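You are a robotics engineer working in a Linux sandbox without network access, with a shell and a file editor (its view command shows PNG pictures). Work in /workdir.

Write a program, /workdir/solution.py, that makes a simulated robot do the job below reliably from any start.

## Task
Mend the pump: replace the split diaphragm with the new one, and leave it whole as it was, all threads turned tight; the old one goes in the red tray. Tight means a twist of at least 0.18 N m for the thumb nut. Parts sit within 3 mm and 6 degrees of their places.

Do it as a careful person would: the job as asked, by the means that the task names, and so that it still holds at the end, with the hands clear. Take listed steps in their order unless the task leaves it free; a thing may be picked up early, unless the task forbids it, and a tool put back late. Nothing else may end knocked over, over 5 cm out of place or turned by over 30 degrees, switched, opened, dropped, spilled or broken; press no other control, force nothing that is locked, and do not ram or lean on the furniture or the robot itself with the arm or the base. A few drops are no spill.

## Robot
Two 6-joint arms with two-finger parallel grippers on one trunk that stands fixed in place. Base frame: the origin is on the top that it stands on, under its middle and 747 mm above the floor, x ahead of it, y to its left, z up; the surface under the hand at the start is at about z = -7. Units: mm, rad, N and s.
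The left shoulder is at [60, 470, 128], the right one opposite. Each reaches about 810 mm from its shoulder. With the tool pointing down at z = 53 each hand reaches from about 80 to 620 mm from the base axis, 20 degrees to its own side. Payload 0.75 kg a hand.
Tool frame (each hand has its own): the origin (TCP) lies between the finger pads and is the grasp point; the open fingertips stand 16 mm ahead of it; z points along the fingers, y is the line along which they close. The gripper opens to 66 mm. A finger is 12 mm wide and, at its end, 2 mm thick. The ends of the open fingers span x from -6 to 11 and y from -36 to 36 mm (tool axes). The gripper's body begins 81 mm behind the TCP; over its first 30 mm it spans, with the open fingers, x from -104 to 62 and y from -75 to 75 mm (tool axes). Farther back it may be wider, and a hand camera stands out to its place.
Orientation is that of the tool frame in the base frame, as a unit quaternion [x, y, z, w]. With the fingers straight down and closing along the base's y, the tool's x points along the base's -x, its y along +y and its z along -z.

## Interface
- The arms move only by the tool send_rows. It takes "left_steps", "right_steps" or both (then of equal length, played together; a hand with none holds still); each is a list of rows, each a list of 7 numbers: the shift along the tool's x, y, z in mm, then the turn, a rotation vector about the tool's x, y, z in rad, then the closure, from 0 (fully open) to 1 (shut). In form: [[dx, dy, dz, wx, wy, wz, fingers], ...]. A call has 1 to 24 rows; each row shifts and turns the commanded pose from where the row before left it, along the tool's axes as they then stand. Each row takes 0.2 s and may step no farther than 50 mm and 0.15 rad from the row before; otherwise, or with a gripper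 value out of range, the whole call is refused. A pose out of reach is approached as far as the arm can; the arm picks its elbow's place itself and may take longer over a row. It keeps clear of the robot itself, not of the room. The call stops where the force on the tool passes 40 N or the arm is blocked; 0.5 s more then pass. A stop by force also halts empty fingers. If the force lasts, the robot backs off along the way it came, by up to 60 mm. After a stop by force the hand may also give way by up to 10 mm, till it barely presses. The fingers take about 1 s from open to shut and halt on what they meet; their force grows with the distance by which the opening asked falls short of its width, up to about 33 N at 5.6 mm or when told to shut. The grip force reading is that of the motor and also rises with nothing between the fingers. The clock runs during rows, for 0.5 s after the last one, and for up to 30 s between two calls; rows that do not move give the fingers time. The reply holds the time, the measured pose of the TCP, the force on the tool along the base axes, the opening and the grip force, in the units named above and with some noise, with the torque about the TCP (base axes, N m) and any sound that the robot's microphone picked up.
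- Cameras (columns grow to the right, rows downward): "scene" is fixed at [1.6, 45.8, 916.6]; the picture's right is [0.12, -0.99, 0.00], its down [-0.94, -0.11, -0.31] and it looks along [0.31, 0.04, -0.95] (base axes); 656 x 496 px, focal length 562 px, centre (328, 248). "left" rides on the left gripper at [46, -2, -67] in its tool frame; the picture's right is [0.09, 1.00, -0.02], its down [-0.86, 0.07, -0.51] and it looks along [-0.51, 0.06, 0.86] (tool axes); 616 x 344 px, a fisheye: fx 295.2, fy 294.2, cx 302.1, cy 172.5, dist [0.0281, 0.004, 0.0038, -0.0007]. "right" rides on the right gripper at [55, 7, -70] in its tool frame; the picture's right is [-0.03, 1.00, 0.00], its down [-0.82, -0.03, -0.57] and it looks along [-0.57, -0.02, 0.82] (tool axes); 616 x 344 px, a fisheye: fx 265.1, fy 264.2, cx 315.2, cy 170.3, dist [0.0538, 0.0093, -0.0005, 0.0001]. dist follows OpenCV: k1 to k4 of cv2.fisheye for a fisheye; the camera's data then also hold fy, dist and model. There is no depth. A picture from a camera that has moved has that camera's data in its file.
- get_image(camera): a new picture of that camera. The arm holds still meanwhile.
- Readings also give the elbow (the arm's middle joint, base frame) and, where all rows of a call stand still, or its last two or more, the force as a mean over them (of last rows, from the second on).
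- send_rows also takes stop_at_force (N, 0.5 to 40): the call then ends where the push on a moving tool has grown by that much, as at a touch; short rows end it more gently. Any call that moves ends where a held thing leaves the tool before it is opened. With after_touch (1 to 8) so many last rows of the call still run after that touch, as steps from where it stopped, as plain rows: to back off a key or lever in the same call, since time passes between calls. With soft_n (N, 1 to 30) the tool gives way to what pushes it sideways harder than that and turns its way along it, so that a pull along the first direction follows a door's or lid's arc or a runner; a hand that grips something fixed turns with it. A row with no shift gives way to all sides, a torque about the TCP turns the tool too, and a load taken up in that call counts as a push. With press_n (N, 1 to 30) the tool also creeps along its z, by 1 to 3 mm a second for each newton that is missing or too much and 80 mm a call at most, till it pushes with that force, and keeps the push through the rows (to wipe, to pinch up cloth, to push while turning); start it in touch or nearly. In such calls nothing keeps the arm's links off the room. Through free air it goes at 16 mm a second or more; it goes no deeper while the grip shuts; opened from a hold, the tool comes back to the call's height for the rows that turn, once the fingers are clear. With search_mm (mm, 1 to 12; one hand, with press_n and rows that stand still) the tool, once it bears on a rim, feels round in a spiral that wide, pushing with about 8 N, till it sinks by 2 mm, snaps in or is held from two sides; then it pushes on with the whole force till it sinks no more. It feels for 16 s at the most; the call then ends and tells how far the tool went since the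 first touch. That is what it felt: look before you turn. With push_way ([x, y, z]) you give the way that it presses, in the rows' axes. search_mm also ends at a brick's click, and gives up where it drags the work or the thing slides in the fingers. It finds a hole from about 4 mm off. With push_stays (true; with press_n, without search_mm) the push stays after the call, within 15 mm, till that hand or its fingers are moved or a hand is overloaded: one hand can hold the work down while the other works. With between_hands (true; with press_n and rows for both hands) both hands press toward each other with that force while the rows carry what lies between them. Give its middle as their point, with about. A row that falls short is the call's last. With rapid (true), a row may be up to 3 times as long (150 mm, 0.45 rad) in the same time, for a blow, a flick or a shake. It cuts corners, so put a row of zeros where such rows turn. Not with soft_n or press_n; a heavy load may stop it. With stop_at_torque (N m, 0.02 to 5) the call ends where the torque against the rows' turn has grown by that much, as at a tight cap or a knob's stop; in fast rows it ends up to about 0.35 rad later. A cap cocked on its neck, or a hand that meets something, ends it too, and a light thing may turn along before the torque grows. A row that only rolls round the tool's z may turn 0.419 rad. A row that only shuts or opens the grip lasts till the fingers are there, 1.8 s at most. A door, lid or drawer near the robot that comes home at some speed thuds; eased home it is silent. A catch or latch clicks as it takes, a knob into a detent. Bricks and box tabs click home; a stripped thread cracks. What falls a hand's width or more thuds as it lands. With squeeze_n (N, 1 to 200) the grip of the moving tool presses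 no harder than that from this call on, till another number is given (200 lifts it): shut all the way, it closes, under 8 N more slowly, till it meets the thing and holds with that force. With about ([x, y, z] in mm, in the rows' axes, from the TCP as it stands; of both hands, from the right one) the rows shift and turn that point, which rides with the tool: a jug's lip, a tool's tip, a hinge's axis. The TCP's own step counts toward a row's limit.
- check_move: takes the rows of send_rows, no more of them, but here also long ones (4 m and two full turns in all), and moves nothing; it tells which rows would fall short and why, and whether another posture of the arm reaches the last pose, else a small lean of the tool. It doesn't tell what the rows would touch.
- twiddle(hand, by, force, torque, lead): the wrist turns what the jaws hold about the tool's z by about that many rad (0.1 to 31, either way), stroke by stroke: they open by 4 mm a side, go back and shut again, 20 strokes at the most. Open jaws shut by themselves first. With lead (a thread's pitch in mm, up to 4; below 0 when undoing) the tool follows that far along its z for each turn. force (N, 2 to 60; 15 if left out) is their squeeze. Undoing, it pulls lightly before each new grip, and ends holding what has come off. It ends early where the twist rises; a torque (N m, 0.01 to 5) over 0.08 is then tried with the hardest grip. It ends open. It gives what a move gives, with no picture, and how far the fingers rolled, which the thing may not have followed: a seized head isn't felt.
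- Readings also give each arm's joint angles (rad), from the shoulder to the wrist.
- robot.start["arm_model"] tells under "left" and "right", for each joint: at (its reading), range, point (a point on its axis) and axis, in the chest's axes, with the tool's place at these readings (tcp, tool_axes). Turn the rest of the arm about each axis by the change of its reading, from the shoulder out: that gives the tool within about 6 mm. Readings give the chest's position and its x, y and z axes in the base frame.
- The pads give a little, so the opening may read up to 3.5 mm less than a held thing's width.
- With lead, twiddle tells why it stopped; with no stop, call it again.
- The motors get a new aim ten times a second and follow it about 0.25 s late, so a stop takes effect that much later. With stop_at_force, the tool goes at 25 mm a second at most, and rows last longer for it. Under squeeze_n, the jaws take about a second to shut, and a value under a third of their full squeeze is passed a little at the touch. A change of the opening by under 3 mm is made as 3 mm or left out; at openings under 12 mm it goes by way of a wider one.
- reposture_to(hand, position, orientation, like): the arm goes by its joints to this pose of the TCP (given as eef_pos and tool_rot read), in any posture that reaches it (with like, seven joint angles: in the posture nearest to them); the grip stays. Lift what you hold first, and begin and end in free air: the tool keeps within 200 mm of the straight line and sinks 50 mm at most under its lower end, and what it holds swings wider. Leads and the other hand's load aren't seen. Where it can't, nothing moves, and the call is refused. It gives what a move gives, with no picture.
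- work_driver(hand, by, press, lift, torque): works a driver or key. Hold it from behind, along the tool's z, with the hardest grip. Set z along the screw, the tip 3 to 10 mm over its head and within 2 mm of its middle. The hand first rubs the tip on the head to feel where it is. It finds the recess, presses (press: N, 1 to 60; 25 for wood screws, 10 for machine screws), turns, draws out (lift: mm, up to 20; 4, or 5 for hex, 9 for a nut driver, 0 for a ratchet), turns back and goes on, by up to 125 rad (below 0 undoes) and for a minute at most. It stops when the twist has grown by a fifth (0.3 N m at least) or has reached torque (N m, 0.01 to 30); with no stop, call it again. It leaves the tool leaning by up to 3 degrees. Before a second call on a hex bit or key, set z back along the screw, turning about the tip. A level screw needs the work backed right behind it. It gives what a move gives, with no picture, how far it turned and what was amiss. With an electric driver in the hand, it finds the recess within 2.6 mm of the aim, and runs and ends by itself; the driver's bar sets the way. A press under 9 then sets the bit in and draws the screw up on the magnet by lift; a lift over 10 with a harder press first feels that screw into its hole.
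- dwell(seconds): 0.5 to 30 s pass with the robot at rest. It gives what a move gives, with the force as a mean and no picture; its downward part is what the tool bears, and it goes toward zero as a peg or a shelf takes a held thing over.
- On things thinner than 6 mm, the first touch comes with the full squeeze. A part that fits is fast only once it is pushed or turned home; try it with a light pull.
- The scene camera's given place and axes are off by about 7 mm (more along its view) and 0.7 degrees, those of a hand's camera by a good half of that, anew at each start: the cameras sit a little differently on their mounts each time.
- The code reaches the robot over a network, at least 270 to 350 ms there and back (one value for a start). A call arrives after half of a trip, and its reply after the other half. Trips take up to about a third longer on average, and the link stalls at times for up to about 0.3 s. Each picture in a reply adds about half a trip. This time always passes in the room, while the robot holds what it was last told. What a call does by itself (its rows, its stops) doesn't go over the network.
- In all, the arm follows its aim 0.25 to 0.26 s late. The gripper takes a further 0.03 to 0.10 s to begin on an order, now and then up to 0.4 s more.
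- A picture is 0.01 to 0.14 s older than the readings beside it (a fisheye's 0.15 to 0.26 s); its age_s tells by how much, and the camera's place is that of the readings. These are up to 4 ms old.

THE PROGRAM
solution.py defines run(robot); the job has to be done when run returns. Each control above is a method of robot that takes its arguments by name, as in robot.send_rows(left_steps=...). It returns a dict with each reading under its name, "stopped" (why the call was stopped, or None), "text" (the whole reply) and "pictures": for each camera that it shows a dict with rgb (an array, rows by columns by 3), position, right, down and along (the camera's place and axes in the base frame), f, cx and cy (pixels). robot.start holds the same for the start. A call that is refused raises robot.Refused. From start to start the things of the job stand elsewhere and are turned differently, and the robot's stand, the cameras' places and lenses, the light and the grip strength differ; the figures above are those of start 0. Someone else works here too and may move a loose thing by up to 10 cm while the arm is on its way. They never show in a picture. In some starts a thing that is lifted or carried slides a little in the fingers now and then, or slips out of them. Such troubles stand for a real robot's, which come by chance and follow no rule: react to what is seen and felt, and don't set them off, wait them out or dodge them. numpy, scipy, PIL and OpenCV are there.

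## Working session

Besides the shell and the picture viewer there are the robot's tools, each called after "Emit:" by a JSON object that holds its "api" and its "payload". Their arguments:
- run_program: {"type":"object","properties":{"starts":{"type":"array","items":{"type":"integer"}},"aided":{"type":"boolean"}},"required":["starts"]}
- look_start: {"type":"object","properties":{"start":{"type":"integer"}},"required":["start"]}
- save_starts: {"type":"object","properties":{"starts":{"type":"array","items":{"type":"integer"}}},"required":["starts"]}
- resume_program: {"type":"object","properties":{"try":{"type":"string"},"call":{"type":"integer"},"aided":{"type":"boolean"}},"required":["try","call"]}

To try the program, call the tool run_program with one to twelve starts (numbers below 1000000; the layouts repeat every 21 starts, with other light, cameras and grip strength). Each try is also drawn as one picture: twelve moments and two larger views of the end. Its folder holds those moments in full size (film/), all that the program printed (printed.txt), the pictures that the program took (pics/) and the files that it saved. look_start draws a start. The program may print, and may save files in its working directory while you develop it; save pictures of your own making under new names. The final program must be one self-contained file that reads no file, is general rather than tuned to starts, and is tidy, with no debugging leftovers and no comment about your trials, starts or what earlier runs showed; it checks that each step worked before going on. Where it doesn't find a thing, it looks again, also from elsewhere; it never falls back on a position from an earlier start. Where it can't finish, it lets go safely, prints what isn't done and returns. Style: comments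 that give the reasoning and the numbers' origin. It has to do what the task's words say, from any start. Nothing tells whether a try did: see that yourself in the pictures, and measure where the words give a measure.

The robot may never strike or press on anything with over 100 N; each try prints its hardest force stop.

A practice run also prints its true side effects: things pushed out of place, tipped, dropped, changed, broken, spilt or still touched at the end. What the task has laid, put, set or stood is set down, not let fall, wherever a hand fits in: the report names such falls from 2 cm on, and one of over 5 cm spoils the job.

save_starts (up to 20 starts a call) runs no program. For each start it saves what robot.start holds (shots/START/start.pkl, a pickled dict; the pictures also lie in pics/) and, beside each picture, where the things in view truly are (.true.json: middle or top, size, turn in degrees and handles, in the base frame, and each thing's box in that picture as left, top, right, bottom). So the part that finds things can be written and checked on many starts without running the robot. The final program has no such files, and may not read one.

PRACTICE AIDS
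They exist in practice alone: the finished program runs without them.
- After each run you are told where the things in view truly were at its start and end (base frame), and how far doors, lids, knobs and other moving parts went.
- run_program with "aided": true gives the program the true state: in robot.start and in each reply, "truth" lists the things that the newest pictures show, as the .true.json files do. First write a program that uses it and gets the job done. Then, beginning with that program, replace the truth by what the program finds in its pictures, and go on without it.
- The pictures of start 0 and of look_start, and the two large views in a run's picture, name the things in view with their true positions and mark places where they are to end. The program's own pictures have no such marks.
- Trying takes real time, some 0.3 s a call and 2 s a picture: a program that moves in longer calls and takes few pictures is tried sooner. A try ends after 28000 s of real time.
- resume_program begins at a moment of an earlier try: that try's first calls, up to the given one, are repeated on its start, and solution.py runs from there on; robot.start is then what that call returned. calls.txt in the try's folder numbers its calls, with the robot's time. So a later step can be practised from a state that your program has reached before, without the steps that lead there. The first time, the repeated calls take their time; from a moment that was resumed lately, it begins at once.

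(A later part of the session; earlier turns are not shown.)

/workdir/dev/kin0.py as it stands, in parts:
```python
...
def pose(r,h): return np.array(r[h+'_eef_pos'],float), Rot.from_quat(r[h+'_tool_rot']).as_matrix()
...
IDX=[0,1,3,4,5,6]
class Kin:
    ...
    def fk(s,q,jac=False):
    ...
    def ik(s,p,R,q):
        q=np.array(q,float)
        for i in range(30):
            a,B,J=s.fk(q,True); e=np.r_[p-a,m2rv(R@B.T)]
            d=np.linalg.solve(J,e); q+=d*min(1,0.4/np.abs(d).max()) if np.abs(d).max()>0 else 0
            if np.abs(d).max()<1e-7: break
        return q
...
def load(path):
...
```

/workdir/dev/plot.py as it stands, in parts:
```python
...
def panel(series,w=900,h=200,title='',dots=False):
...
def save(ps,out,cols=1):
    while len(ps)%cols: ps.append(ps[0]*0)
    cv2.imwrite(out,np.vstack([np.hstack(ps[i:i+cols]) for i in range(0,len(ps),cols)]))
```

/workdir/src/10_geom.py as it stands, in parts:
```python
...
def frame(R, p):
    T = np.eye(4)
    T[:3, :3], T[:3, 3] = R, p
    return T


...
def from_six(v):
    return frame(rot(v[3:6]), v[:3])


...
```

```bash
cd /workdir && cat dev/lib.py dev/mont.py dev/plot.py; tail -40 solution.py; ls runs/007_start5; cut -c1-200 runs/007_start5/out.txt | tail -50
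```

```text
import sys; sys.path.insert(0,'/workdir/dev')
for f in ('00_head','10_geom','20_shape'): exec(open(f'/workdir/src/{f}.py').read())
from kin0 import load, Kin, IDX, pose
from mont import mont
from plot import panel, save
np.set_printoptions(precision=2,suppress=True,linewidth=200)
def pics(run):
    L=load(f'/workdir/runs/{run}/log.pkl'); out=[]; last=L[0][2]
    for n,kw,r in L:
        if 'left_eef_pos' in r: last=r
        if n=='get_image':
            p=Picture(r['pictures'][kw['camera']]); p.cam=kw['camera']; p.r=last; p.truth=r.get('truth'); out.append(p)
    return L[0][2],out
def ortho(p,T,xr,yr,z,k=5):
    xs=np.arange(*xr,1/k); ys=np.arange(*yr,1/k)
    G=np.stack(list(np.meshgrid(xs,ys[::-1]))+[np.full((len(ys),len(xs)),z)],-1)
    return sample(p.rgb,p.project(carry(T,G)))[...,::-1].clip(0,255).astype(np.uint8).copy()
FING=np.array([(-18.1,4.83,-32),(-0.58,0,15.9),(9.32,0,15.9),(9.32,1.8,15.9),(16.85,18.4,-22)])
def toolT(p): return frame(pose(p.r,p.cam)[1],pose(p.r,p.cam)[0])
def fpts(w):
    P=[];T=[];N=[]
    for sg in (-1,1):
        c=FING.copy(); c[:,1]=sg*(c[:,1]+w/2)
        for k,n in ((0,20),(1,8),(3,20)):
            t=(np.arange(n)[:,None]+1)/(n+1)
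            P.append(c[k]+t*(c[k+1]-c[k]));T.append(np.tile(unit(c[k+1]-c[k])*sg,(n,1)));N.append(np.full(n,k+5+5*sg))
    return np.vstack(P),np.vstack(T),np.concatenate(N)
def fitmount(p):
    C=inv(toolT(p))@p.read; sig=np.r_[[4]*3,[0.005]*3]; P,T,N=fpts(p.r[p.cam+'_grip_width'])
    for it in range(3):
        f=lambda e,dt=0:p.project(carry(inv(C@from_six(e)),P+dt*T)); z=np.zeros(6); uv=f(z)
        ed=dict(uv=uv,normal=unit((f(z,.1)-uv)[:,::-1]*[1,-1]),contrast=np.tile([1.,0,0],(len(uv),1)),known=np.ones(len(uv),bool),number=N)
        u=align(p,ed,np.stack([(f(0.01*d)-uv)*100 for d in np.diag(sig)],-1))[0]; C=C@from_six(u*sig); sig=sig*[.3,.3,.3,.7,.7,.7]
    return C
def fmask(p,C):
    m=np.zeros(p.size[::-1],np.uint8); w=p.r[p.cam+'_grip_width']
    for sg in (-1,1):
        c=np.vstack([[(-22,4,-66)],FING,[(25,22,-30),(25,90,-30),(-22,90,-66)]]); c[:,1]=sg*(c[:,1]+w/2)
        c=np.vstack([np.linspace(c[i-1],c[i],8) for i in range(len(c))])
        cv2.fillPoly(m,[np.round(p.project(carry(inv(C),c))).astype(np.int32)],1)
    m=cv2.dilate(m,np.ones((9,9),np.uint8)); p.mask=m
    return lambda uv,X: sample(m,uv[None])[0]>0
def fitcam(p,things,T,sig,hidden,rounds=3):
    for it in range(rounds):
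        scene=[(s,inv(T)@W,k) for s,W,k in things]
        es=[visible_edges(p,scene,i,hidden) for i in range(len(scene))]
        X=np.vstack([carry(W,e['point']*k) for e,(s,W,k) in zip(es,things)])
        ed={k:np.concatenate([e[k] for e in es]) for k in es[0]}
        fl=np.stack([(p.project(carry(inv(T@from_six(0.01*d)),X))-ed['uv'])*100 for d in np.diag(sig)],-1)
        u,C,mis,sup=align(p,ed,fl); T=T@from_six(u*sig); C=C*np.outer(sig,sig); sig=sig*0.4
    ed['uv']=ed['uv']+fl@u; ed['sup']=sup; ed['mis']=mis
    return T,C,ed
def draw(p,ed,k=2,gamma=0.7):
    im=cv2.resize((255*(p.rgb[...,::-1]/255)**gamma).astype(np.uint8),None,fx=k,fy=k,interpolation=cv2.INTER_CUBIC)
    if getattr(p,'mask',None) is not None: cv2.drawContours(im,cv2.findContours(cv2.resize(p.mask,None,fx=k,fy=k),0,1)[0],-1,(255,0,0),1)
    for a,s,kn in zip(ed['uv'],ed['sup'],ed['known']): cv2.circle(im,tuple(np.round((a+.5)*k-.5).astype(int)),1,((0,255,0) if kn else (255,255,0)) if s>0.3 else (0,0,255) if kn else (255,0,255),-1)
    return im
from scipy.spatial import cKDTree
def geofit(views,build,g,gs,iters=3,verbose=True):
    """views: pictures with .T (camera pose), .hidden ; build(g,p)-> things"""
    keys=list(gs); g=dict(g); g0=dict(g)
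    for it in range(iters):
        H=np.diag([1/gs[k]**2 for k in keys]); b=H@np.array([g0[k]-g[k] for k in keys]); n=len(keys); sup=[]
        for p in views:
            th=build(g,p)
            p.T,p.C,ed=fitcam(p,th,p.T,np.r_[[2.5]*3,[0.015]*3],p.hidden,1); p.ed=ed; Ti=inv(p.T)
            def allpts(th): return [s.outline(carry(inv(W),p.T[:3,3])/k)[0] for s,W,k in th]
            base=allpts(th); idx=[cKDTree(a).query(ed['point'][ed['thing']==i])[1] for i,a in enumerate(base)]
            def world(th,pts): return np.vstack([carry(W,a[i]*k) for a,i,(s,W,k) in zip(pts,idx,th)])
            X=world(th,base); uv=p.project(carry(Ti,X)); cols=[]
            for k in keys:
                for e in (1e-4,-1e-4,0):
                    t2=build(dict(g,**{k:g[k]+e}),p); a=allpts(t2)
                    if all(len(x)==len(y) for x,y in zip(a,base)): break
                cols.append(((p.project(carry(Ti,world(t2,a)))-uv)*ed['normal']).sum(1)/(e or 1))
            for d in np.diag([5,5,5,.05,.05,.05]): cols.append(((p.project(carry(inv(p.T@from_six(0.01*d)),X))-uv)*100*ed['normal']).sum(1))
            off,w,br=find_edges(p,ed,uv,3,0.8); w=np.sqrt(w/(1+(off/1.2)**2)**2*np.where(ed['known'],1,.5)); sup.append(np.mean(w**2))
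            A=np.c_[np.array(cols).T,0.3*br]*w[:,None]; HH=A.T@A; bb=A.T@(off*w); HH[n:,n:]+=np.eye(7); Ci=np.linalg.inv(HH[n:,n:])
            H+=HH[:n,:n]-HH[:n,n:]@Ci@HH[n:,:n]; b+=bb[:n]-HH[:n,n:]@Ci@bb[n:]
        d=np.linalg.solve(H,b)
        for k,x in zip(keys,d): g[k]+=x*1.3
        if verbose: print(round(np.mean(sup),3),{k:round(float(g[k]),3 if gs[k]<0.2 else 2) for k in keys} if it in(iters-1,) else '')
    return g
def grid(im,k,x0,y1):
    im=(255*(np.array(im)/255)**.6).astype(np.uint8)
    for x in range(int(np.ceil(x0/10))*10,int(x0+im.shape[1]/k),10): im[::4,int((x-x0)*k)]=(0,255,0); cv2.putText(im,str(x),(int((x-x0)*k)+2,im.shape[0]-3),0,.4,(0,255,255))
    for y in range(int(y1//10)*10,int(y1-im.shape[0]/k),-10): im[int((y1-y)*k),::4]=(0,255,0); cv2.putText(im,str(y),(2,int((y1-y)*k)-2),0,.4,(0,255,255))
    return im
def plane(p,W,s,ax,val,ur,vr,k=5):
    U,V=np.meshgrid(np.arange(*ur,1/k),np.arange(vr[1],vr[0],-1/k)); c=[U,V]; c.insert(ax,U*0+val)
    uv=p.project(carry(inv(p.T)@W,np.stack(c,-1)*s)); im=sample(p.rgb,uv)[...,::-1].copy()
    im[~p.inside(uv)|(sample(p.mask,uv)>0)]=np.nan
    return im
import sys, cv2, numpy as np
def mont(files, out, cols=3, scale=1.0, labels=None):
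    ims=[]
    for i,f in enumerate(files):
        im=cv2.imread(f) if isinstance(f,str) else f.copy()
        if scale!=1: im=cv2.resize(im,None,fx=scale,fy=scale,interpolation=cv2.INTER_AREA if scale<1 else cv2.INTER_CUBIC)
        lab=labels[i] if labels else (f if isinstance(f,str) else str(i))
        cv2.putText(im,str(lab)[-40:],(3,14),0,0.45,(0,255,255),1)
        ims.append(im)
    h=max(i.shape[0] for i in ims); w=max(i.shape[1] for i in ims)
    rows=(len(ims)+cols-1)//cols
    M=np.zeros((rows*h,cols*w,3),np.uint8)
    for k,i in enumerate(ims):
        M[k//cols*h:k//cols*h+i.shape[0],k%cols*w:k%cols*w+i.shape[1]]=i
    cv2.imwrite(out,M)
if __name__=='__main__':
    mont(sys.argv[4:],sys.argv[1],int(sys.argv[2]),float(sys.argv[3]))
import cv2, numpy as np
COL=[(200,0,0),(0,0,220),(0,150,0),(0,140,220),(160,0,160),(120,120,0),(0,0,0)]
def panel(series,w=900,h=200,title='',dots=False):
    im=np.full((h,w,3),255,np.uint8)
    series=[(np.arange(len(s)),np.array(s,float)) if not isinstance(s,tuple) else (np.array(s[0],float),np.array(s[1],float)) for s in series]
    X=np.concatenate([s[0] for s in series]);Y=np.concatenate([s[1] for s in series])
    x0,x1,y0,y1=np.nanmin(X),np.nanmax(X)+1e-9,np.nanmin(Y),np.nanmax(Y)+1e-9
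    f=lambda x,y:(int(50+(x-x0)/(x1-x0)*(w-60)),int(h-18-(y-y0)/(y1-y0)*(h-30)))
    def ticks(a,b):
        s=10**np.floor(np.log10((b-a)/3)); s*= 5 if (b-a)/s>16 else 2 if (b-a)/s>8 else 1
        return np.arange(np.ceil(a/s),np.floor(b/s)+1)*s
    for y in ticks(y0,y1): cv2.line(im,f(x0,y),f(x1,y),(220,)*3); cv2.putText(im,f'{y:.4g}',(2,f(x0,y)[1]+4),0,0.35,(0,0,0))
    for x in ticks(x0,x1): cv2.line(im,f(x,y0),f(x,y1),(220,)*3); cv2.putText(im,f'{x:.4g}',(f(x,y0)[0]-8,h-4),0,0.35,(0,0,0))
    for k,(x,y) in enumerate(series):
        P=[f(a,b) for a,b in zip(x,y) if np.isfinite(b)]
        if not dots:
            for a,b in zip(P,P[1:]): cv2.line(im,a,b,COL[k%7],1,cv2.LINE_AA)
        for a in P: cv2.circle(im,a,2,COL[k%7],-1)
    cv2.putText(im,title,(60,12),0,0.45,(0,0,0))
    return im
def save(ps,out,cols=1):
    while len(ps)%cols: ps.append(ps[0]*0)
    cv2.imwrite(out,np.vstack([np.hstack(ps[i:i+cols]) for i in range(0,len(ps),cols)]))
            except EOFError: return out
            for p in r['pictures'].values(): p['rgb']=cv2.imdecode(p['rgb'],1)
            out.append((n,kw,r))
class Simple:
    def __init__(s,robot,h):
        s.robot=robot;s.h=h;s.cmd=pose(robot.start,h);s.kin=Kin(robot.start,h) if 'arm_model' in robot.start else None; s.r=robot.start; s.g=0
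    def move(s,p,R,g=None,step=25,still=0,**kw):
        if g is not None: s.g=g
        h=s.h;p0,R0=s.cmd; p=np.array(p,float)
        rv=m2rv(R0.T@R)
        n=int(max(1,np.ceil(np.linalg.norm(p-p0)/step),np.ceil(np.linalg.norm(rv)/0.12)))
        rows=[];Rc=R0
        for i in range(n):
            rows.append([*(Rc.T@(p-p0)/n),*(rv/n),s.g]); Rc=Rc@rv2m(rv/n)
        rows+=[[0]*6+[s.g]]*still
        rows=[[float(x) for x in r] for r in rows]
        for k in range(0,len(rows),24):
            r=s.robot.send_rows(**{h+'_steps':rows[k:k+24]},**kw)
        s.cmd=(p,R); s.r=r
        s.robot.note(h=h,cmd=s.cmd)
        pm,Rm=pose(r,h)
        print(s.robot.n,h,'to',p.round(1),'err',(pm-p).round(1),np.degrees(m2rv(Rm@R.T)).round(2),r['stopped'],r[h+'_contact_force'],r[h+'_grip_width'],r['clock'],extra(r))
        return r
def extra(r):
    return [l for l in r['text'].split('\n') if not l.startswith(('clock','left_','right_','chest','left joints allow','right joints allow'))]
def run(robot):
    sys.stdout=open('out.txt','w',buffering=1)
    robot=Logger(robot); rng=np.random.default_rng(0)
    z0=[t for t in robot.start['truth'] if t['name']=='air pump'][0]['foot_top_z'][0]
    L=Simple(robot,'left');Rr=Simple(robot,'right')
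    for A,B,sg in ((L,Rr,1),(Rr,L,-1)):
        B.move([280,-sg*420,260],down(0))
        for rad in (170,300,430,530):
            A.move([60+rad*0.4,sg*(470-rad*0.917),150],down(-sg*60),still=2)
            q=A.kin.ik(*A.cmd,np.array(A.r[A.h+'_joint angles'])[IDX])
            for i in range(4):
                s=rng.choice([-1,1],6)
                for k in (1,-1): A.move(*A.kin.fk(q+k*s*[.012,.04,.025,.015,.018,.015]),still=2,step=15)
        A.move([130,sg*110,130],down(-sg*10),g=1)
        for z in (40,20,15,10,5,0,-5,-10,-15,-20,-10,0,10,20,30,130): A.move([130,sg*110,z0+z],down(-sg*10),still=3,step=5 if z<40 else 25)
calls.txt
film
film.png
log.pkl
out.txt
pics
printed.txt
solution.py
59 right to [ 125.7 -317.1  149.4] err [3.2 0.8 1. ] [-0.17 -0.09  0.25] None [2.1, 6.4, 3.1] 66.1 110.4 ['stops so far: 1, the hardest at 50 N']
60 right to [ 130.3 -311.   150.5] err [ 2.8 -1.3  0.4] [ 0.69 -0.08  0.42] None [-0.6, -5.1, -5.3] 66.1 111.8 ['stops so far: 1, the hardest at 50 N']
61 right to [ 124.6 -324.4  149.3] err [4.5 2.6 1.5] [ 0.39 -0.01 -0.  ] None [2.8, 6.9, 1.2] 66.1 113.2 ['stops so far: 1, the hardest at 50 N']
62 right to [ 131.7 -303.7  150.4] err [ 2.5 -3.8  0.9] [-0.05 -0.32  0.55] None [-2.8, -5.4, -3.2] 66.1 114.8 ['stops so far: 1, the hardest at 50 N']
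63 right to [ 125.1 -323.3  136.5] err [4.4 1.1 5. ] [ 1.07 -0.58 -0.22] None [1.2, 1.5, 4.1] 66.1 116.4 ['stops so far: 1, the hardest at 50 N']
64 right to [ 130.7 -305.9  164.8] err [ 2.7 -4.2 -2.9] [-1.04  0.05  0.41] None [0.3, -0.1, -4.2] 66.1 118.2 ['stops so far: 1, the hardest at 50 N']
65 right to [ 180.  -194.9  150. ] err [ 2.3 -2.5  1.4] [ 0.16 -0.04 -0.25] None [-3.2, -7.1, -2.7] 66.1 120.4 ['stops so far: 1, the hardest at 50 N']
66 right to [ 174.8 -205.3  154.6] err [ 5.   2.4 -2.4] [-0.31  0.23 -0.34] None [2.9, 8.1, 0.3] 66.1 121.8 ['stops so far: 1, the hardest at 50 N']
67 right to [ 185.4 -184.7  145. ] err [ 1.7 -3.6  2. ] [-0.32 -0.05  0.31] None [-3.5, -6.2, -2.1] 66.1 123.6 ['stops so far: 1, the hardest at 50 N']
68 right to [ 175.3 -204.2  131.5] err [4.9 1.9 4.7] [ 1.07 -0.54 -0.17] None [1.1, 1.7, 2.2] 66.1 125.2 ['stops so far: 1, the hardest at 50 N']
69 right to [ 184.5 -186.8  169.8] err [ 1.3 -3.6 -7.1] [-1.62  0.72 -0.04] None [-1.0, 0.7, -3.7] 66.1 127.0 ['stops so far: 1, the hardest at 50 N']
70 right to [ 172.3 -196.4  154.7] err [ 4.4  0.7 -0.6] [-0.53  0.09 -0.22] None [3.5, 6.9, 1.5] 66.1 128.6 ['stops so far: 1, the hardest at 50 N']
71 right to [ 187.7 -193.6  145.1] err [ 0.8 -2.7  2.4] [0.47 0.02 0.64] None [-3.5, -7.0, -3.3] 66.1 130.2 ['stops so far: 1, the hardest at 50 N']
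72 right to [ 169.5 -203.   154.6] err [ 6.5  1.6 -1.1] [-0.47 -0.08 -0.11] None [3.6, 7.2, 0.5] 66.1 131.8 ['stops so far: 1, the hardest at 50 N']
73 right to [ 190.6 -187.   145. ] err [ 0.2 -3.   3.6] [-0.18  0.08 -0.17] None [-3.7, -6.6, -1.6] 66.1 133.4 ['stops so far: 1, the hardest at 50 N']
74 right to [232.  -75.7 150. ] err [ 2.  -2.3  2.5] [ 0.27 -0.24  0.  ] None [-5.5, -9.7, -3.0] 66.1 135.6 ['stops so far: 1, the hardest at 50 N']
75 right to [237.4 -69.  175.2] err [  0.4  -1.5 -12.9] [-2.35  0.81 -0.03] None [-0.5, 0.7, -4.4] 66.1 137.2 ['stops so far: 1, the hardest at 50 N']
76 right to [226.2 -83.8 126. ] err [3.2 1.9 6.2] [ 0.87 -0.37  0.07] None [-0.2, 0.2, 1.5] 66.1 139.2 ['stops so far: 1, the hardest at 50 N']
77 right to [232.5 -80.  159.7] err [ 3.3  0.6 -8.2] [-1.43  0.5   0.12] None [4.9, 11.7, 2.6] 66.1 141.0 ['stops so far: 1, the hardest at 50 N']
78 right to [231.3 -71.6 140.1] err [ 2.7 -2.6  2.2] [ 0.13 -0.05 -0.26] None [-3.6, -10.8, -3.8] 66.1 142.6 ['stops so far: 1, the hardest at 50 N']
79 right to [231.3 -71.6 140.1] err [ 3.  -2.2  2.7] [ 0.12 -0.02 -0.08] None [-3.7, -11.6, -4.0] 66.1 144.0 ['stops so far: 1, the hardest at 50 N']
80 right to [232.5 -80.  159.7] err [ 2.5  0.3 -8.8] [-1.63  0.4  -0.11] None [3.7, 10.8, 1.0] 66.1 145.6 ['stops so far: 1, the hardest at 50 N']
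81 right to [237.4 -69.  175.2] err [  2.2  -0.6 -10.9] [-1.73  0.59  0.25] None [-1.5, -1.8, -5.4] 66.1 147.2 ['stops so far: 1, the hardest at 50 N']
82 right to [226.2 -83.8 126. ] err [4.6 0.9 6. ] [ 0.99 -0.23 -0.32] None [0.3, 1.3, 2.9] 66.1 149.2 ['stops so far: 1, the hardest at 50 N']
83 right to [272.  16. 150.] err [ 2.1 -0.6  1.3] [-0.28 -0.43  0.26] None [-7.0, -15.5, -5.4] 66.1 151.4 ['stops so far: 1, the hardest at 50 N']
84 right to [274.8  13.9 178.7] err [  2.4   1.9 -16.5] [-2.05  0.61  0.38] None [-2.0, -2.5, -5.2] 66.1 153.0 ['stops so far: 1, the hardest at 50 N']
85 right to [268.6  16.6 121.4] err [ 3.9 -0.4  6. ] [ 0.18 -0.09 -0.18] None [2.2, 3.5, 4.2] 66.1 155.0 ['stops so far: 1, the hardest at 50 N']
86 right to [272.3  25.4 136.1] err [ 3.3 -1.7  0.2] [-0.39  0.    0.06] None [-2.5, -2.7, 0.2] 66.1 156.6 ['stops so far: 1, the hardest at 50 N']
87 right to [271.3   6.3 163.6] err [  4.    3.1 -14.8] [-1.59  0.19  0.18] None [7.5, 17.9, 2.0] 66.1 158.3 ['stops so far: 1, the hardest at 50 N']
88 right to [260.3  12.3 121.8] err [ 4.9 -0.6  3.4] [-0.04 -0.27 -0.18] None [-4.0, -10.3, -2.2] 66.1 160.1 ['stops so far: 1, the hardest at 50 N']
89 right to [283.2  18.  179.2] err [  2.8   0.7 -19. ] [-2.53  1.04  0.53] None [0.3, 0.9, -4.0] 66.1 162.3 ['stops so far: 1, the hardest at 50 N']
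90 right to [275.7  16.  136.2] err [3.4 1.2 4.1] [ 0.29 -0.32  0.31] None [-1.5, -1.9, 1.4] 66.1 164.1 ['stops so far: 1, the hardest at 50 N']
91 right to [268.1  15.5 163.7] err [  5.1   0.7 -16. ] [-1.86  0.73 -0.32] None [6.8, 14.5, 2.6] 66.1 165.7 ['stops so far: 1, the hardest at 50 N']
92 right to [ 130. -110.  130.] err [ 4.8  0.6 -4.7] [-1.47 -0.24  0.44] None [3.2, 10.1, 0.5] 0.0 168.1 ['stops so far: 1, the hardest at 50 N']
93 right to [ 130. -110.   38.] err [3.1 0.5 8.7] [ 0.39 -0.54  0.44] None [0.1, 1.9, 4.1] 0.0 170.3 ['stops so far: 1, the hardest at 50 N']
94 right to [ 130. -110.   18.] err [3.1 0.7 6.3] [ 0.39 -0.54  0.44] None [-0.5, 1.2, 3.7] 0.0 172.5 ['stops so far: 1, the hardest at 50 N']
95 right to [ 130. -110.   13.] err [3.2 1.3 6.2] [ 0.28 -0.55  0.55] None [-0.4, 1.9, 4.7] 0.0 174.1 ['stops so far: 1, the hardest at 50 N']
96 right to [ 130. -110.    8.] err [3.4 1.4 7.8] [ 0.39 -0.54  0.55] None [-1.8, -2.0, 12.5] 0.0 175.7 ['stops so far: 1, the hardest at 50 N']
97 right to [ 130. -110.    3.] err [ 3.3  1.4 12.8] [ 0.39 -0.54  0.55] None [0.0, -5.3, 24.4] 0.0 177.3 ['stops so far: 1, the hardest at 50 N']
98 right to [ 130. -110.   -2.] err [ 3.3  1.3 17.7] [ 0.63 -0.63  0.55] None [-1.7, -10.6, 36.1] 0.0 178.9 ['stops so far: 1, the hardest at 50 N']
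99 right to [ 130. -110.   -7.] err [ 3.1  3.3 23.2] [ 1.1  -0.71  0.55] stopped in row 2 (right hand): the force on the tool passed its limit at 53 N (the readings are from after the stop); the comma
100 right to [ 130. -110.  -12.] err [ 3.5  3.8 28.3] [ 1.45 -0.79  0.55] None [-0.2, 0.5, 3.3] 0.0 181.6 ['stops so far: 2, the hardest at 53 N']
101 right to [ 130. -110.  -17.] err [ 3.5  4.3 33.1] [ 1.68 -0.77  0.55] None [-1.3, -3.2, 18.1] 0.8 183.2 ['stops so far: 2, the hardest at 53 N']
102 right to [ 130. -110.  -22.] err [ 3.5  4.3 38.1] [ 1.68 -0.77  0.55] None [-0.5, -4.8, 27.7] 0.8 184.9 ['stops so far: 2, the hardest at 53 N']
103 right to [ 130. -110.  -12.] err [ 3.6  4.  28.2] [ 1.56 -0.78  0.55] None [-0.4, -4.2, 5.7] 0.4 186.7 ['stops so far: 2, the hardest at 53 N']
104 right to [ 130. -110.   -2.] err [ 2.5 -1.6 18.3] [ 0.04 -0.46  0.55] None [-0.9, -4.3, -4.5] 0.0 188.5 ['stops so far: 2, the hardest at 53 N']
105 right to [ 130. -110.    8.] err [ 2.2 -3.  12.4] [-0.89 -0.31  0.55] None [0.2, 0.2, -6.3] 0.0 190.3 ['stops so far: 2, the hardest at 53 N']
106 right to [ 130. -110.   18.] err [ 2.3 -2.8 12.3] [-0.89 -0.31  0.55] None [-0.6, -0.6, -5.9] 0.0 192.1 ['stops so far: 2, the hardest at 53 N']
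107 right to [ 130. -110.   28.] err [ 2.3 -3.1 12.6] [-0.89 -0.31  0.55] None [0.2, -0.4, -5.8] 0.0 193.9 ['stops so far: 2, the hardest at 53 N']
108 right to [ 130. -110.  128.] err [ 1.5 -2.6 12.6] [-0.77 -0.41  0.55] None [0.2, 0.2, -6.0] 0.0 196.1 ['stops so far: 2, the hardest at 53 N']
```

View /workdir/start0/pics/000_scene.png

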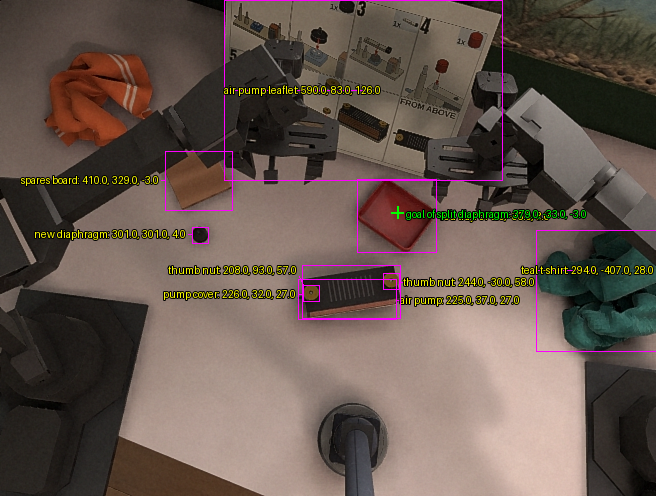

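```bash
cd /workdir && ls -t view | head -60; ls runs/006_start17 runs/006_start17/ov
```

```text
a.png
b.png
runs/006_start17:
calls.txt
ck_a.pkl
ck_b.pkl
ck_cal.pkl
ck_nuts.pkl
film
film.png
log.pkl
out.txt
ov
pics
printed.txt
solution.py

runs/006_start17/ov:
0004.jpg
0006.jpg
0009.jpg
0011.jpg
0013.jpg
0015.jpg
0017.jpg
0019.jpg
0021.jpg
0032.jpg
0041.jpg
0043.jpg
0045.jpg
0047.jpg
0049.jpg
0051.jpg
0054.jpg
0062.jpg
0065.jpg
0076.jpg
0085.jpg
0087.jpg
0089.jpg
0091.jpg
0093.jpg
0101.jpg
0104.jpg
```

```bash
cd /workdir && grep -h "stopped in" runs/007_start*/out.txt | cut -c1-600; cat > dev/an9.py <<'E'
from lib import *
np.set_printoptions(precision=1,suppress=True,linewidth=200)
for run in ('007_start5','007_start7'):
    L=load(f'/workdir/runs/{run}/log.pkl'); st=L[0][2]; K={h:Kin(st,h) for h in('left','right')}
    D={'left':[],'right':[]}
    for i,(n,kw,r) in enumerate(L):
        if n=='note':
            h=kw['h']; r=L[i-1][2]; q=np.array(r[h+'_joint angles'])[IDX]; k=K[h]
            qm=k.ik(*pose(r,h),q); qa=k.ik(*kw['cmd'],q); J=k.fk(q,True)[2].copy(); J[:3]/=1000
            tau=J.T@np.r_[r[h+'_contact_force'],r[h+'_wrist_torque']]
            D[h].append(np.r_[1000*(qm-qa),tau])
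    ps=[]
    for h in D:
        A=np.array(D[h])
        for j in range(6): ps.append(panel([(A[k*9+(h=='right'):k*9+9+(h=='right'),j],A[k*9+(h=='right'):k*9+9+(h=='right'),6+j]) for k in range(4)]+[(A[37:43,j],A[37:43,6+j])],w=330,h=240,title=f'{h} {j}',dots=True))
    save(ps,f'/workdir/view/{"a" if "5" in run[-1] else "b"}.png',cols=3)
E
cd dev && python3 an9.py; python3 -c "
from kin0 import *
L=load('/workdir/runs/007_start5/log.pkl'); print(L[1][2]['text']); print(L[1][2].keys()); print(L[0][2]['arm_model']['left'])"
```

```text
45 left to [130. 110.  -7.] err [ 1.2 -3.9 21.7] [-1.68 -0.77  0.13] stopped in row 2 (left hand): the force on the tool passed its limit at 50 N (the readings are from after the stop); the commanded pose is now the measured one [-0.2, -1.2, -0.1] 0.0 82.5 ['stops so far: 1, the hardest at 50 N', 'stopped in row 2 (left hand): the force on the tool passed its limit at 50 N (the readings are from after the stop); the commanded pose is now the measured one']
99 right to [ 130. -110.   -7.] err [ 3.1  3.3 23.2] [ 1.1  -0.71  0.55] stopped in row 2 (right hand): the force on the tool passed its limit at 53 N (the readings are from after the stop); the commanded pose is now the measured one [0.8, 1.3, -1.1] 0.0 180.0 ['stops so far: 2, the hardest at 53 N', 'stopped in row 2 (right hand): the force on the tool passed its limit at 53 N (the readings are from after the stop); the commanded pose is now the measured one']
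45 left to [130. 110. -12.] err [ 2.7 -1.3 21.1] [-0.74 -0.62 -0.33] stopped in row 2 (left hand): the force on the tool passed its limit at 48 N (the readings are from after the stop); the commanded pose is now the measured one [-1.0, -0.5, 1.5] 0.0 85.2 ['stops so far: 1, the hardest at 48 N', 'stopped in row 2 (left hand): the force on the tool passed its limit at 48 N (the readings are from after the stop); the commanded pose is now the measured one']
100 right to [ 130. -110.  -17.] err [ 3.1  7.4 24.5] [ 1.3  -0.35 -0.13] stopped in row 2 (right hand): the force on the tool passed its limit at 52 N (the readings are from after the stop); the commanded pose is now the measured one [-1.1, -1.7, -0.3] 0.0 188.3 ['stops so far: 2, the hardest at 52 N', 'stopped in row 2 (right hand): the force on the tool passed its limit at 52 N (the readings are from after the stop); the commanded pose is now the measured one']
clock: 3.3
left_eef_pos: [309.8, 173.3, 264.8]
left_tool_rot: [0.0, 1.0, 0.005, -0.003]
left_contact_force: [-1.3, 0.4, -0.6]
left_wrist_torque: [-0.01, -0.04, 0.08]
left_grip_width: 66.1
left_gripper_force: 0.1
left_joint angles: [0.871, 0.115, 0.0, 1.304, 0.0, 1.735, 0.871]
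left_elbow: [119.8, 397.9, 418.9]
right_eef_pos: [284.1, -419.1, 260.2]
right_tool_rot: [-0.002, 1.0, 0.003, -0.002]
right_contact_force: [7.3, 1.7, 3.0]
right_wrist_torque: [0.02, -0.29, -0.03]
right_grip_width: 66.1
right_gripper_force: 0.0
right_joint angles: [0.216, -0.421, 0.0, 1.88, 0.007, 1.684, 0.215]
right_elbow: [-7.2, -485.0, 425.9]
right joints allow a turn about the tool's z of: [2.793, -3.142]
chest position: [0.1, 0.0, 128.2]
chest axes: [[1.0, 0.0, 0.0], [0.0, 1.0, 0.0], [0.0, 0.0, 1.0]]
dict_keys(['stopped', 'text', 'clock', 'left_eef_pos', 'left_tool_rot', 'left_contact_force', 'left_wrist_torque', 'left_grip_width', 'left_gripper_force', 'left_joint angles', 'left_elbow', 'right_eef_pos', 'right_tool_rot', 'right_contact_force', 'right_wrist_torque', 'right_grip_width', 'right_gripper_force', 'right_joint angles', 'right_elbow', "right joints allow a turn about the tool's z of", 'chest position', 'chest axes', 'truth', 'pictures'])
{'at': [0.87092, 0.11484, 0.00017, 1.30411, -0.00052, 1.73538, 0.87092], 'range': [[-3.05433, 3.05433], [-1.81514, 1.22173], [0.0, 0.0], [0.03491, 3.10669], [-3.05433, 3.05433], [-1.8326, 2.19911], [-3.05433, 3.05433]], 'point': [[60.0, 470.0, -48.0], [60.0, 470.0, 0.0], [60.0, 470.0, 0.0], [120.2, 398.5, 291.2], [247.6, 247.2, 321.5], [311.3, 171.6, 336.6], [310.4, 172.7, 231.9]], 'axis': [[0.0, 0.0, -1.0], [0.7649, 0.6441, 0.0], [0.0, 0.0, 0.0], [0.7649, 0.6441, 0.0], [-0.6367, 0.7561, -0.1513], [0.7649, 0.6442, 0.0005], [0.0078, -0.01, 0.9999]], 'slides': [False, False, False, False, False, False, False], 'tcp': [309.8, 173.6, 136.9], 'tool_axes': [[-1.0, -0.0009, 0.007], [-0.0008, 0.9999, 0.01], [-0.007, 0.01, -0.9999]]}
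```

View /workdir/view/a.png

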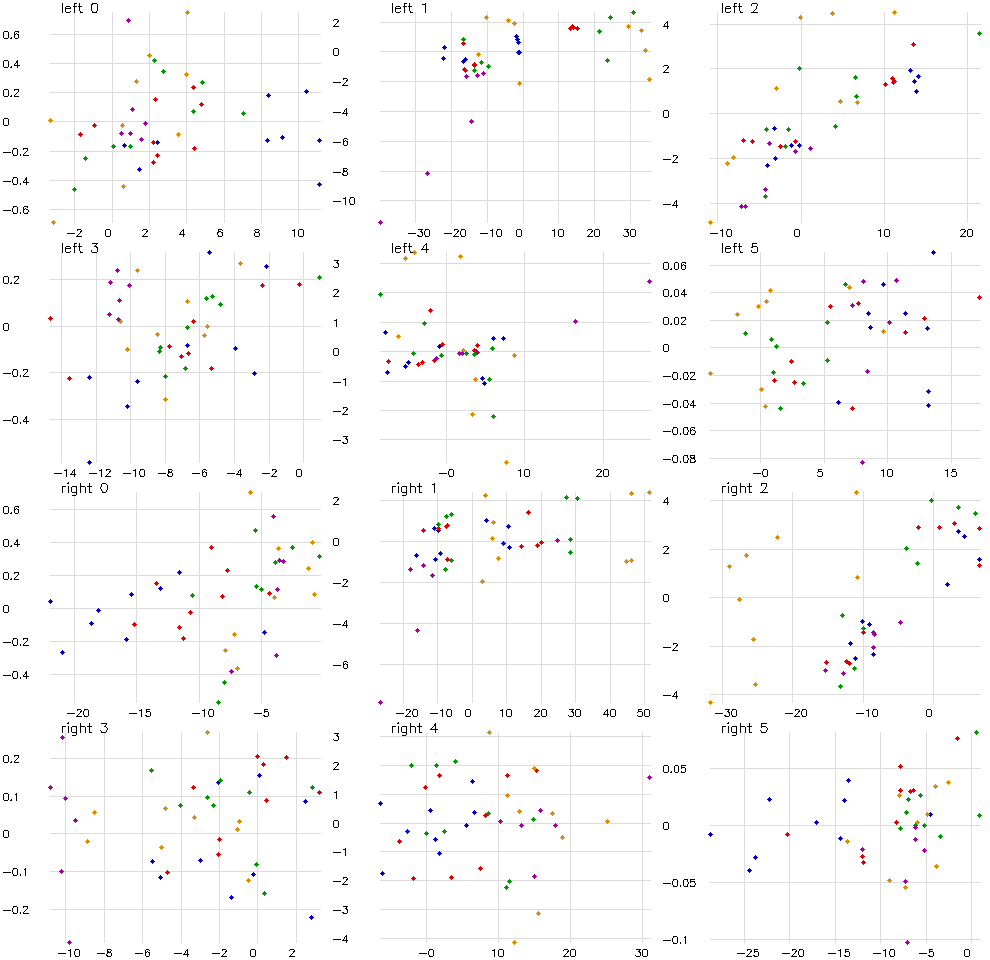

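```bash
cd /workdir && cat > dev/an9.py <<'E'
from lib import *
np.set_printoptions(precision=1,suppress=True,linewidth=200)
ps=[[] for j in range(7)]
for run in ('007_start5','007_start7'):
    L=load(f'/workdir/runs/{run}/log.pkl'); st=L[0][2]; K={h:Kin(st,h) for h in('left','right')}
    D={'left':[],'right':[]}
    E={h:frame(np.diag([-1.,1,-1]),pose(st,h)[0]+[0,0,2])@inv(frame(*pose(st,h)[::-1])) for h in D}
    print({h:(np.array(st['arm_model'][h]['at'])[[1,3,5]].sum()-np.pi)*1000 for h in D})
    for i,(n,kw,r) in enumerate(L):
        if n=='note':
            h=kw['h']; r=L[i-1][2]; q=np.array(r[h+'_joint angles'])[IDX]; k=K[h]
            C=E[h]@frame(*kw['cmd'][::-1])
            qm=k.ik(*pose(r,h),q); qa=k.ik(C[:3,3],C[:3,:3],q); qb=k.ik(*kw['cmd'],q)
            D[h].append(np.r_[1000*(qm-qa),1000*(qm-qb)])
    for h in D:
        A=np.array(D[h])[(h=='right'):][:43]
        for j in range(6): ps[j].append(panel([A[:,j],A[:,6+j]],w=400,h=170,title=f'{run} {h} {j}'))
save(sum(ps,[]),f'/workdir/view/a.png',cols=4)
E
cd dev && python3 an9.py
```

```text
{'left': np.float64(12.73734641020674), 'right': np.float64(13.607346410206667)}
{'left': np.float64(13.617346410206732), 'right': np.float64(15.53734641020732)}
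```

View /workdir/view/a.png

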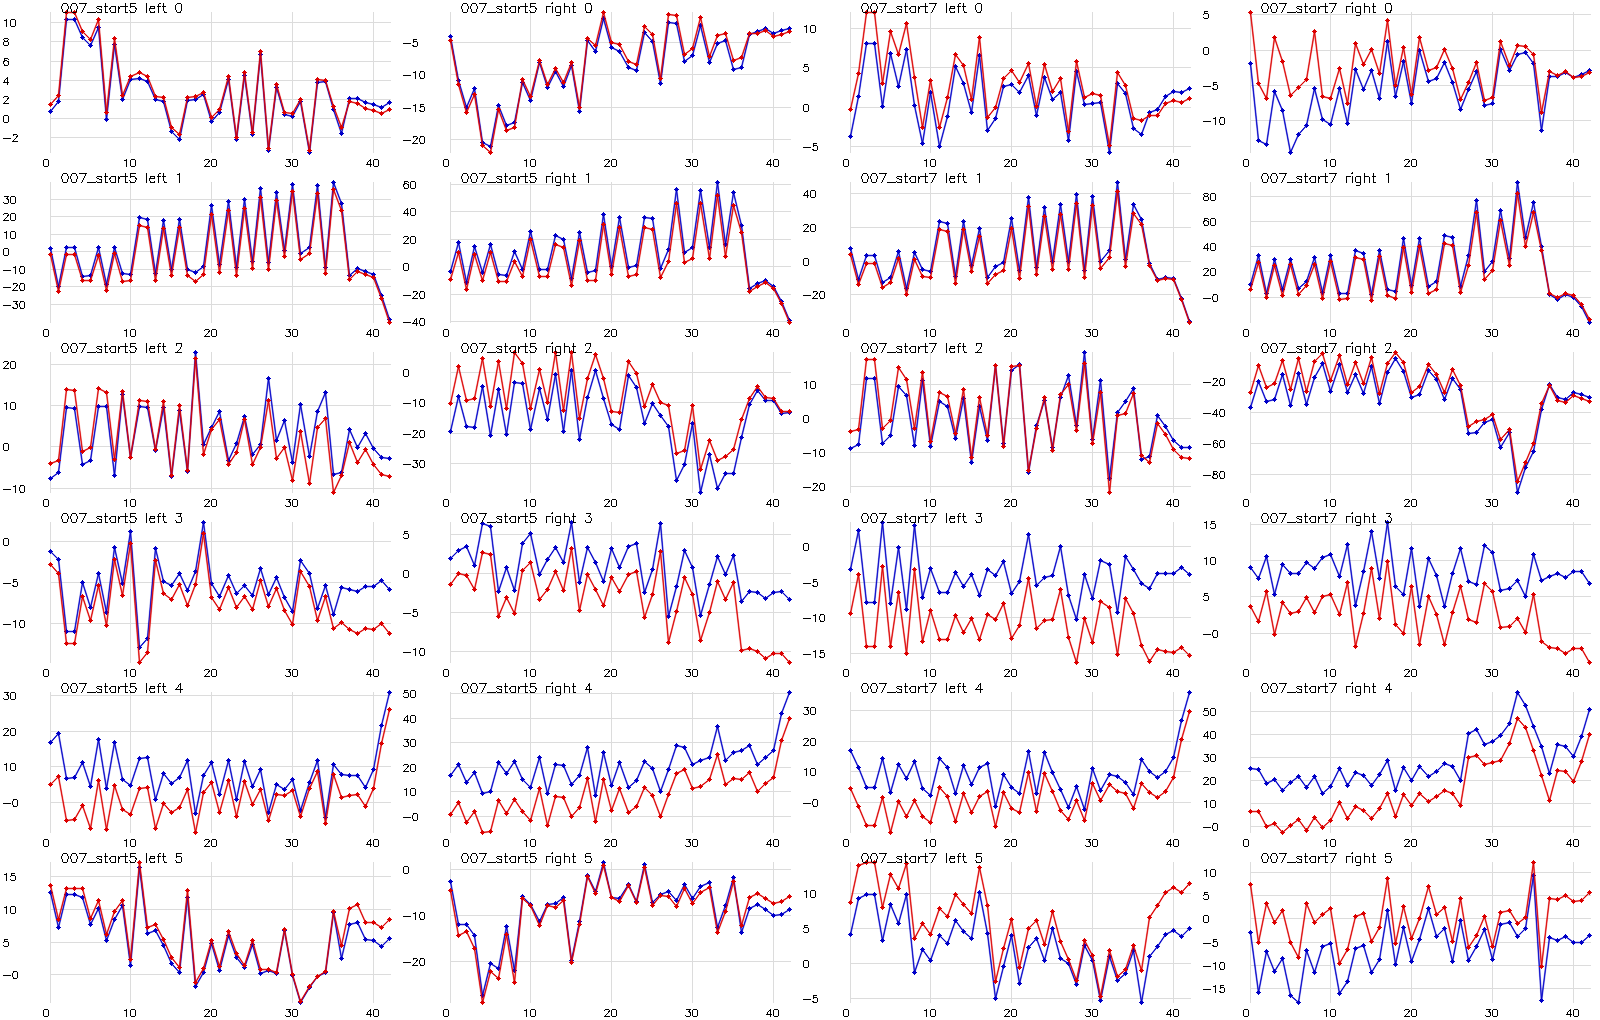

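```bash
cd /workdir && head -5 runs/007_start5/calls.txt | cut -c1-400; cat > dev/an9.py <<'E'
from lib import *
np.set_printoptions(precision=1,suppress=True,linewidth=200)
ps=[[] for j in range(7)]
for run in ('007_start5','007_start7'):
    L=load(f'/workdir/runs/{run}/log.pkl'); st=L[0][2]; K={h:Kin(st,h) for h in('left','right')}
    D={'left':[],'right':[]}; C={}; last=st; lasth=None
    for i,(n,kw,r) in enumerate(L):
        if n=='send_rows':
            h='left' if 'left_steps' in kw else 'right'
            if h!=lasth or last['stopped']: C[h]=frame(*pose(last,h)[::-1])
            for row in kw[h+'_steps']: C[h]=C[h]@from_six(np.array(row))
            q=np.array(r[h+'_joint angles'])[IDX]; k=K[h]
            qm=k.ik(*pose(r,h),q); qa=k.ik(C[h][:3,3],C[h][:3,:3],q)
            D[h].append(np.r_[1000*(qm-qa),1000*(q-qa)]); last=r; lasth=h
    for h in D:
        A=np.array(D[h])[(h=='right'):][:53]
        for j in range(6): ps[j].append(panel([A[:,j],A[:,6+j]],w=400,h=170,title=f'{run} {h} {j}'))
save(sum(ps,[]),f'/workdir/view/a.png',cols=4)
E
cd dev && python3 an9.py
```

```text
1 3.3 s send_rows
2 6.9 s send_rows
3 8.3 s send_rows
4 9.9 s send_rows
5 11.3 s send_rows
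```

View /workdir/view/a.png

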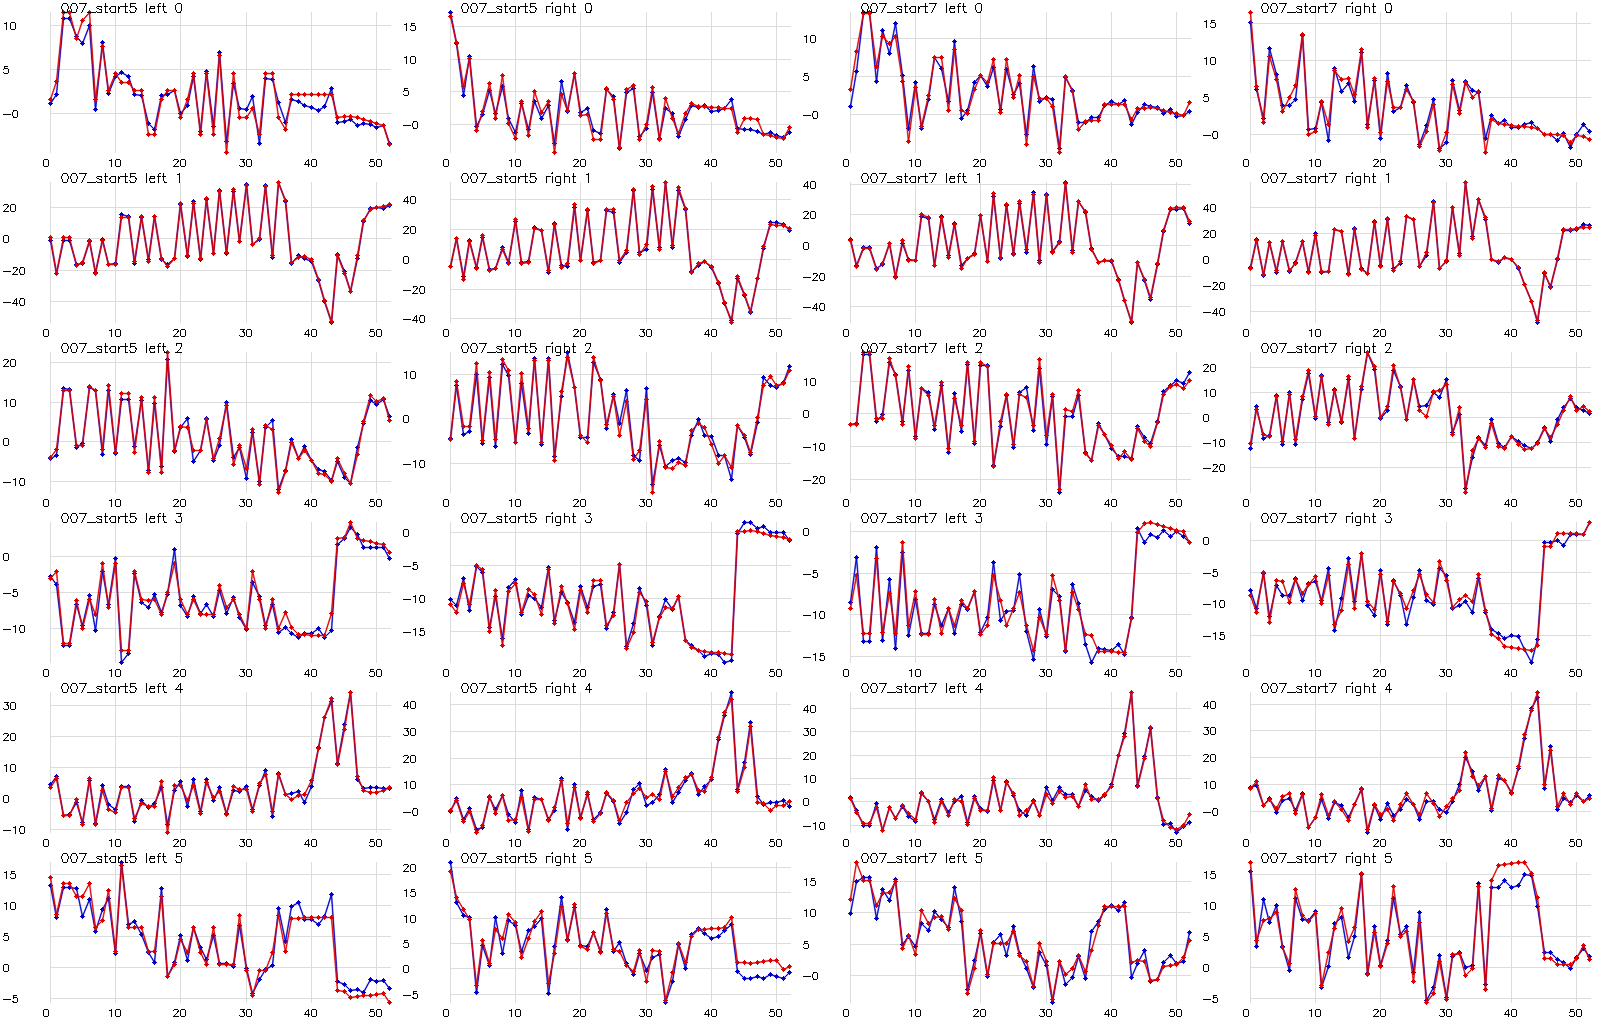

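```bash
cd /workdir && python3 dev/mont.py view/a.png 2 0.6 runs/006_start17/ov/00{09,15,32,43}.jpg; ls pics | head; ls runs/004_start17/pics | head -50 | tr '\n' ' '
```

```text
000_left.json 000_left.png 000_right.json 000_right.png 000_scene.json 000_scene.png 006_left.json 006_left.png 009_left.json 009_left.png 011_left.json 011_left.png 014_left.json 014_left.png 016_left.json 016_left.png 020_left.json 020_left.png 023_left.json 023_left.png 025_left.json 025_left.png 027_left.json 027_left.png 030_left.json 030_left.png 032_left.json 032_left.png 035_left.json 035_left.png 037_left.json 037_left.png 040_left.json 040_left.png 042_left.json 042_left.png 045_left.json 045_left.png 047_left.json 047_left.png 050_left.json 050_left.png 052_left.json 052_left.png 054_left.json 054_left.png 057_left.json 057_left.png 059_left.json 059_left.png 
```

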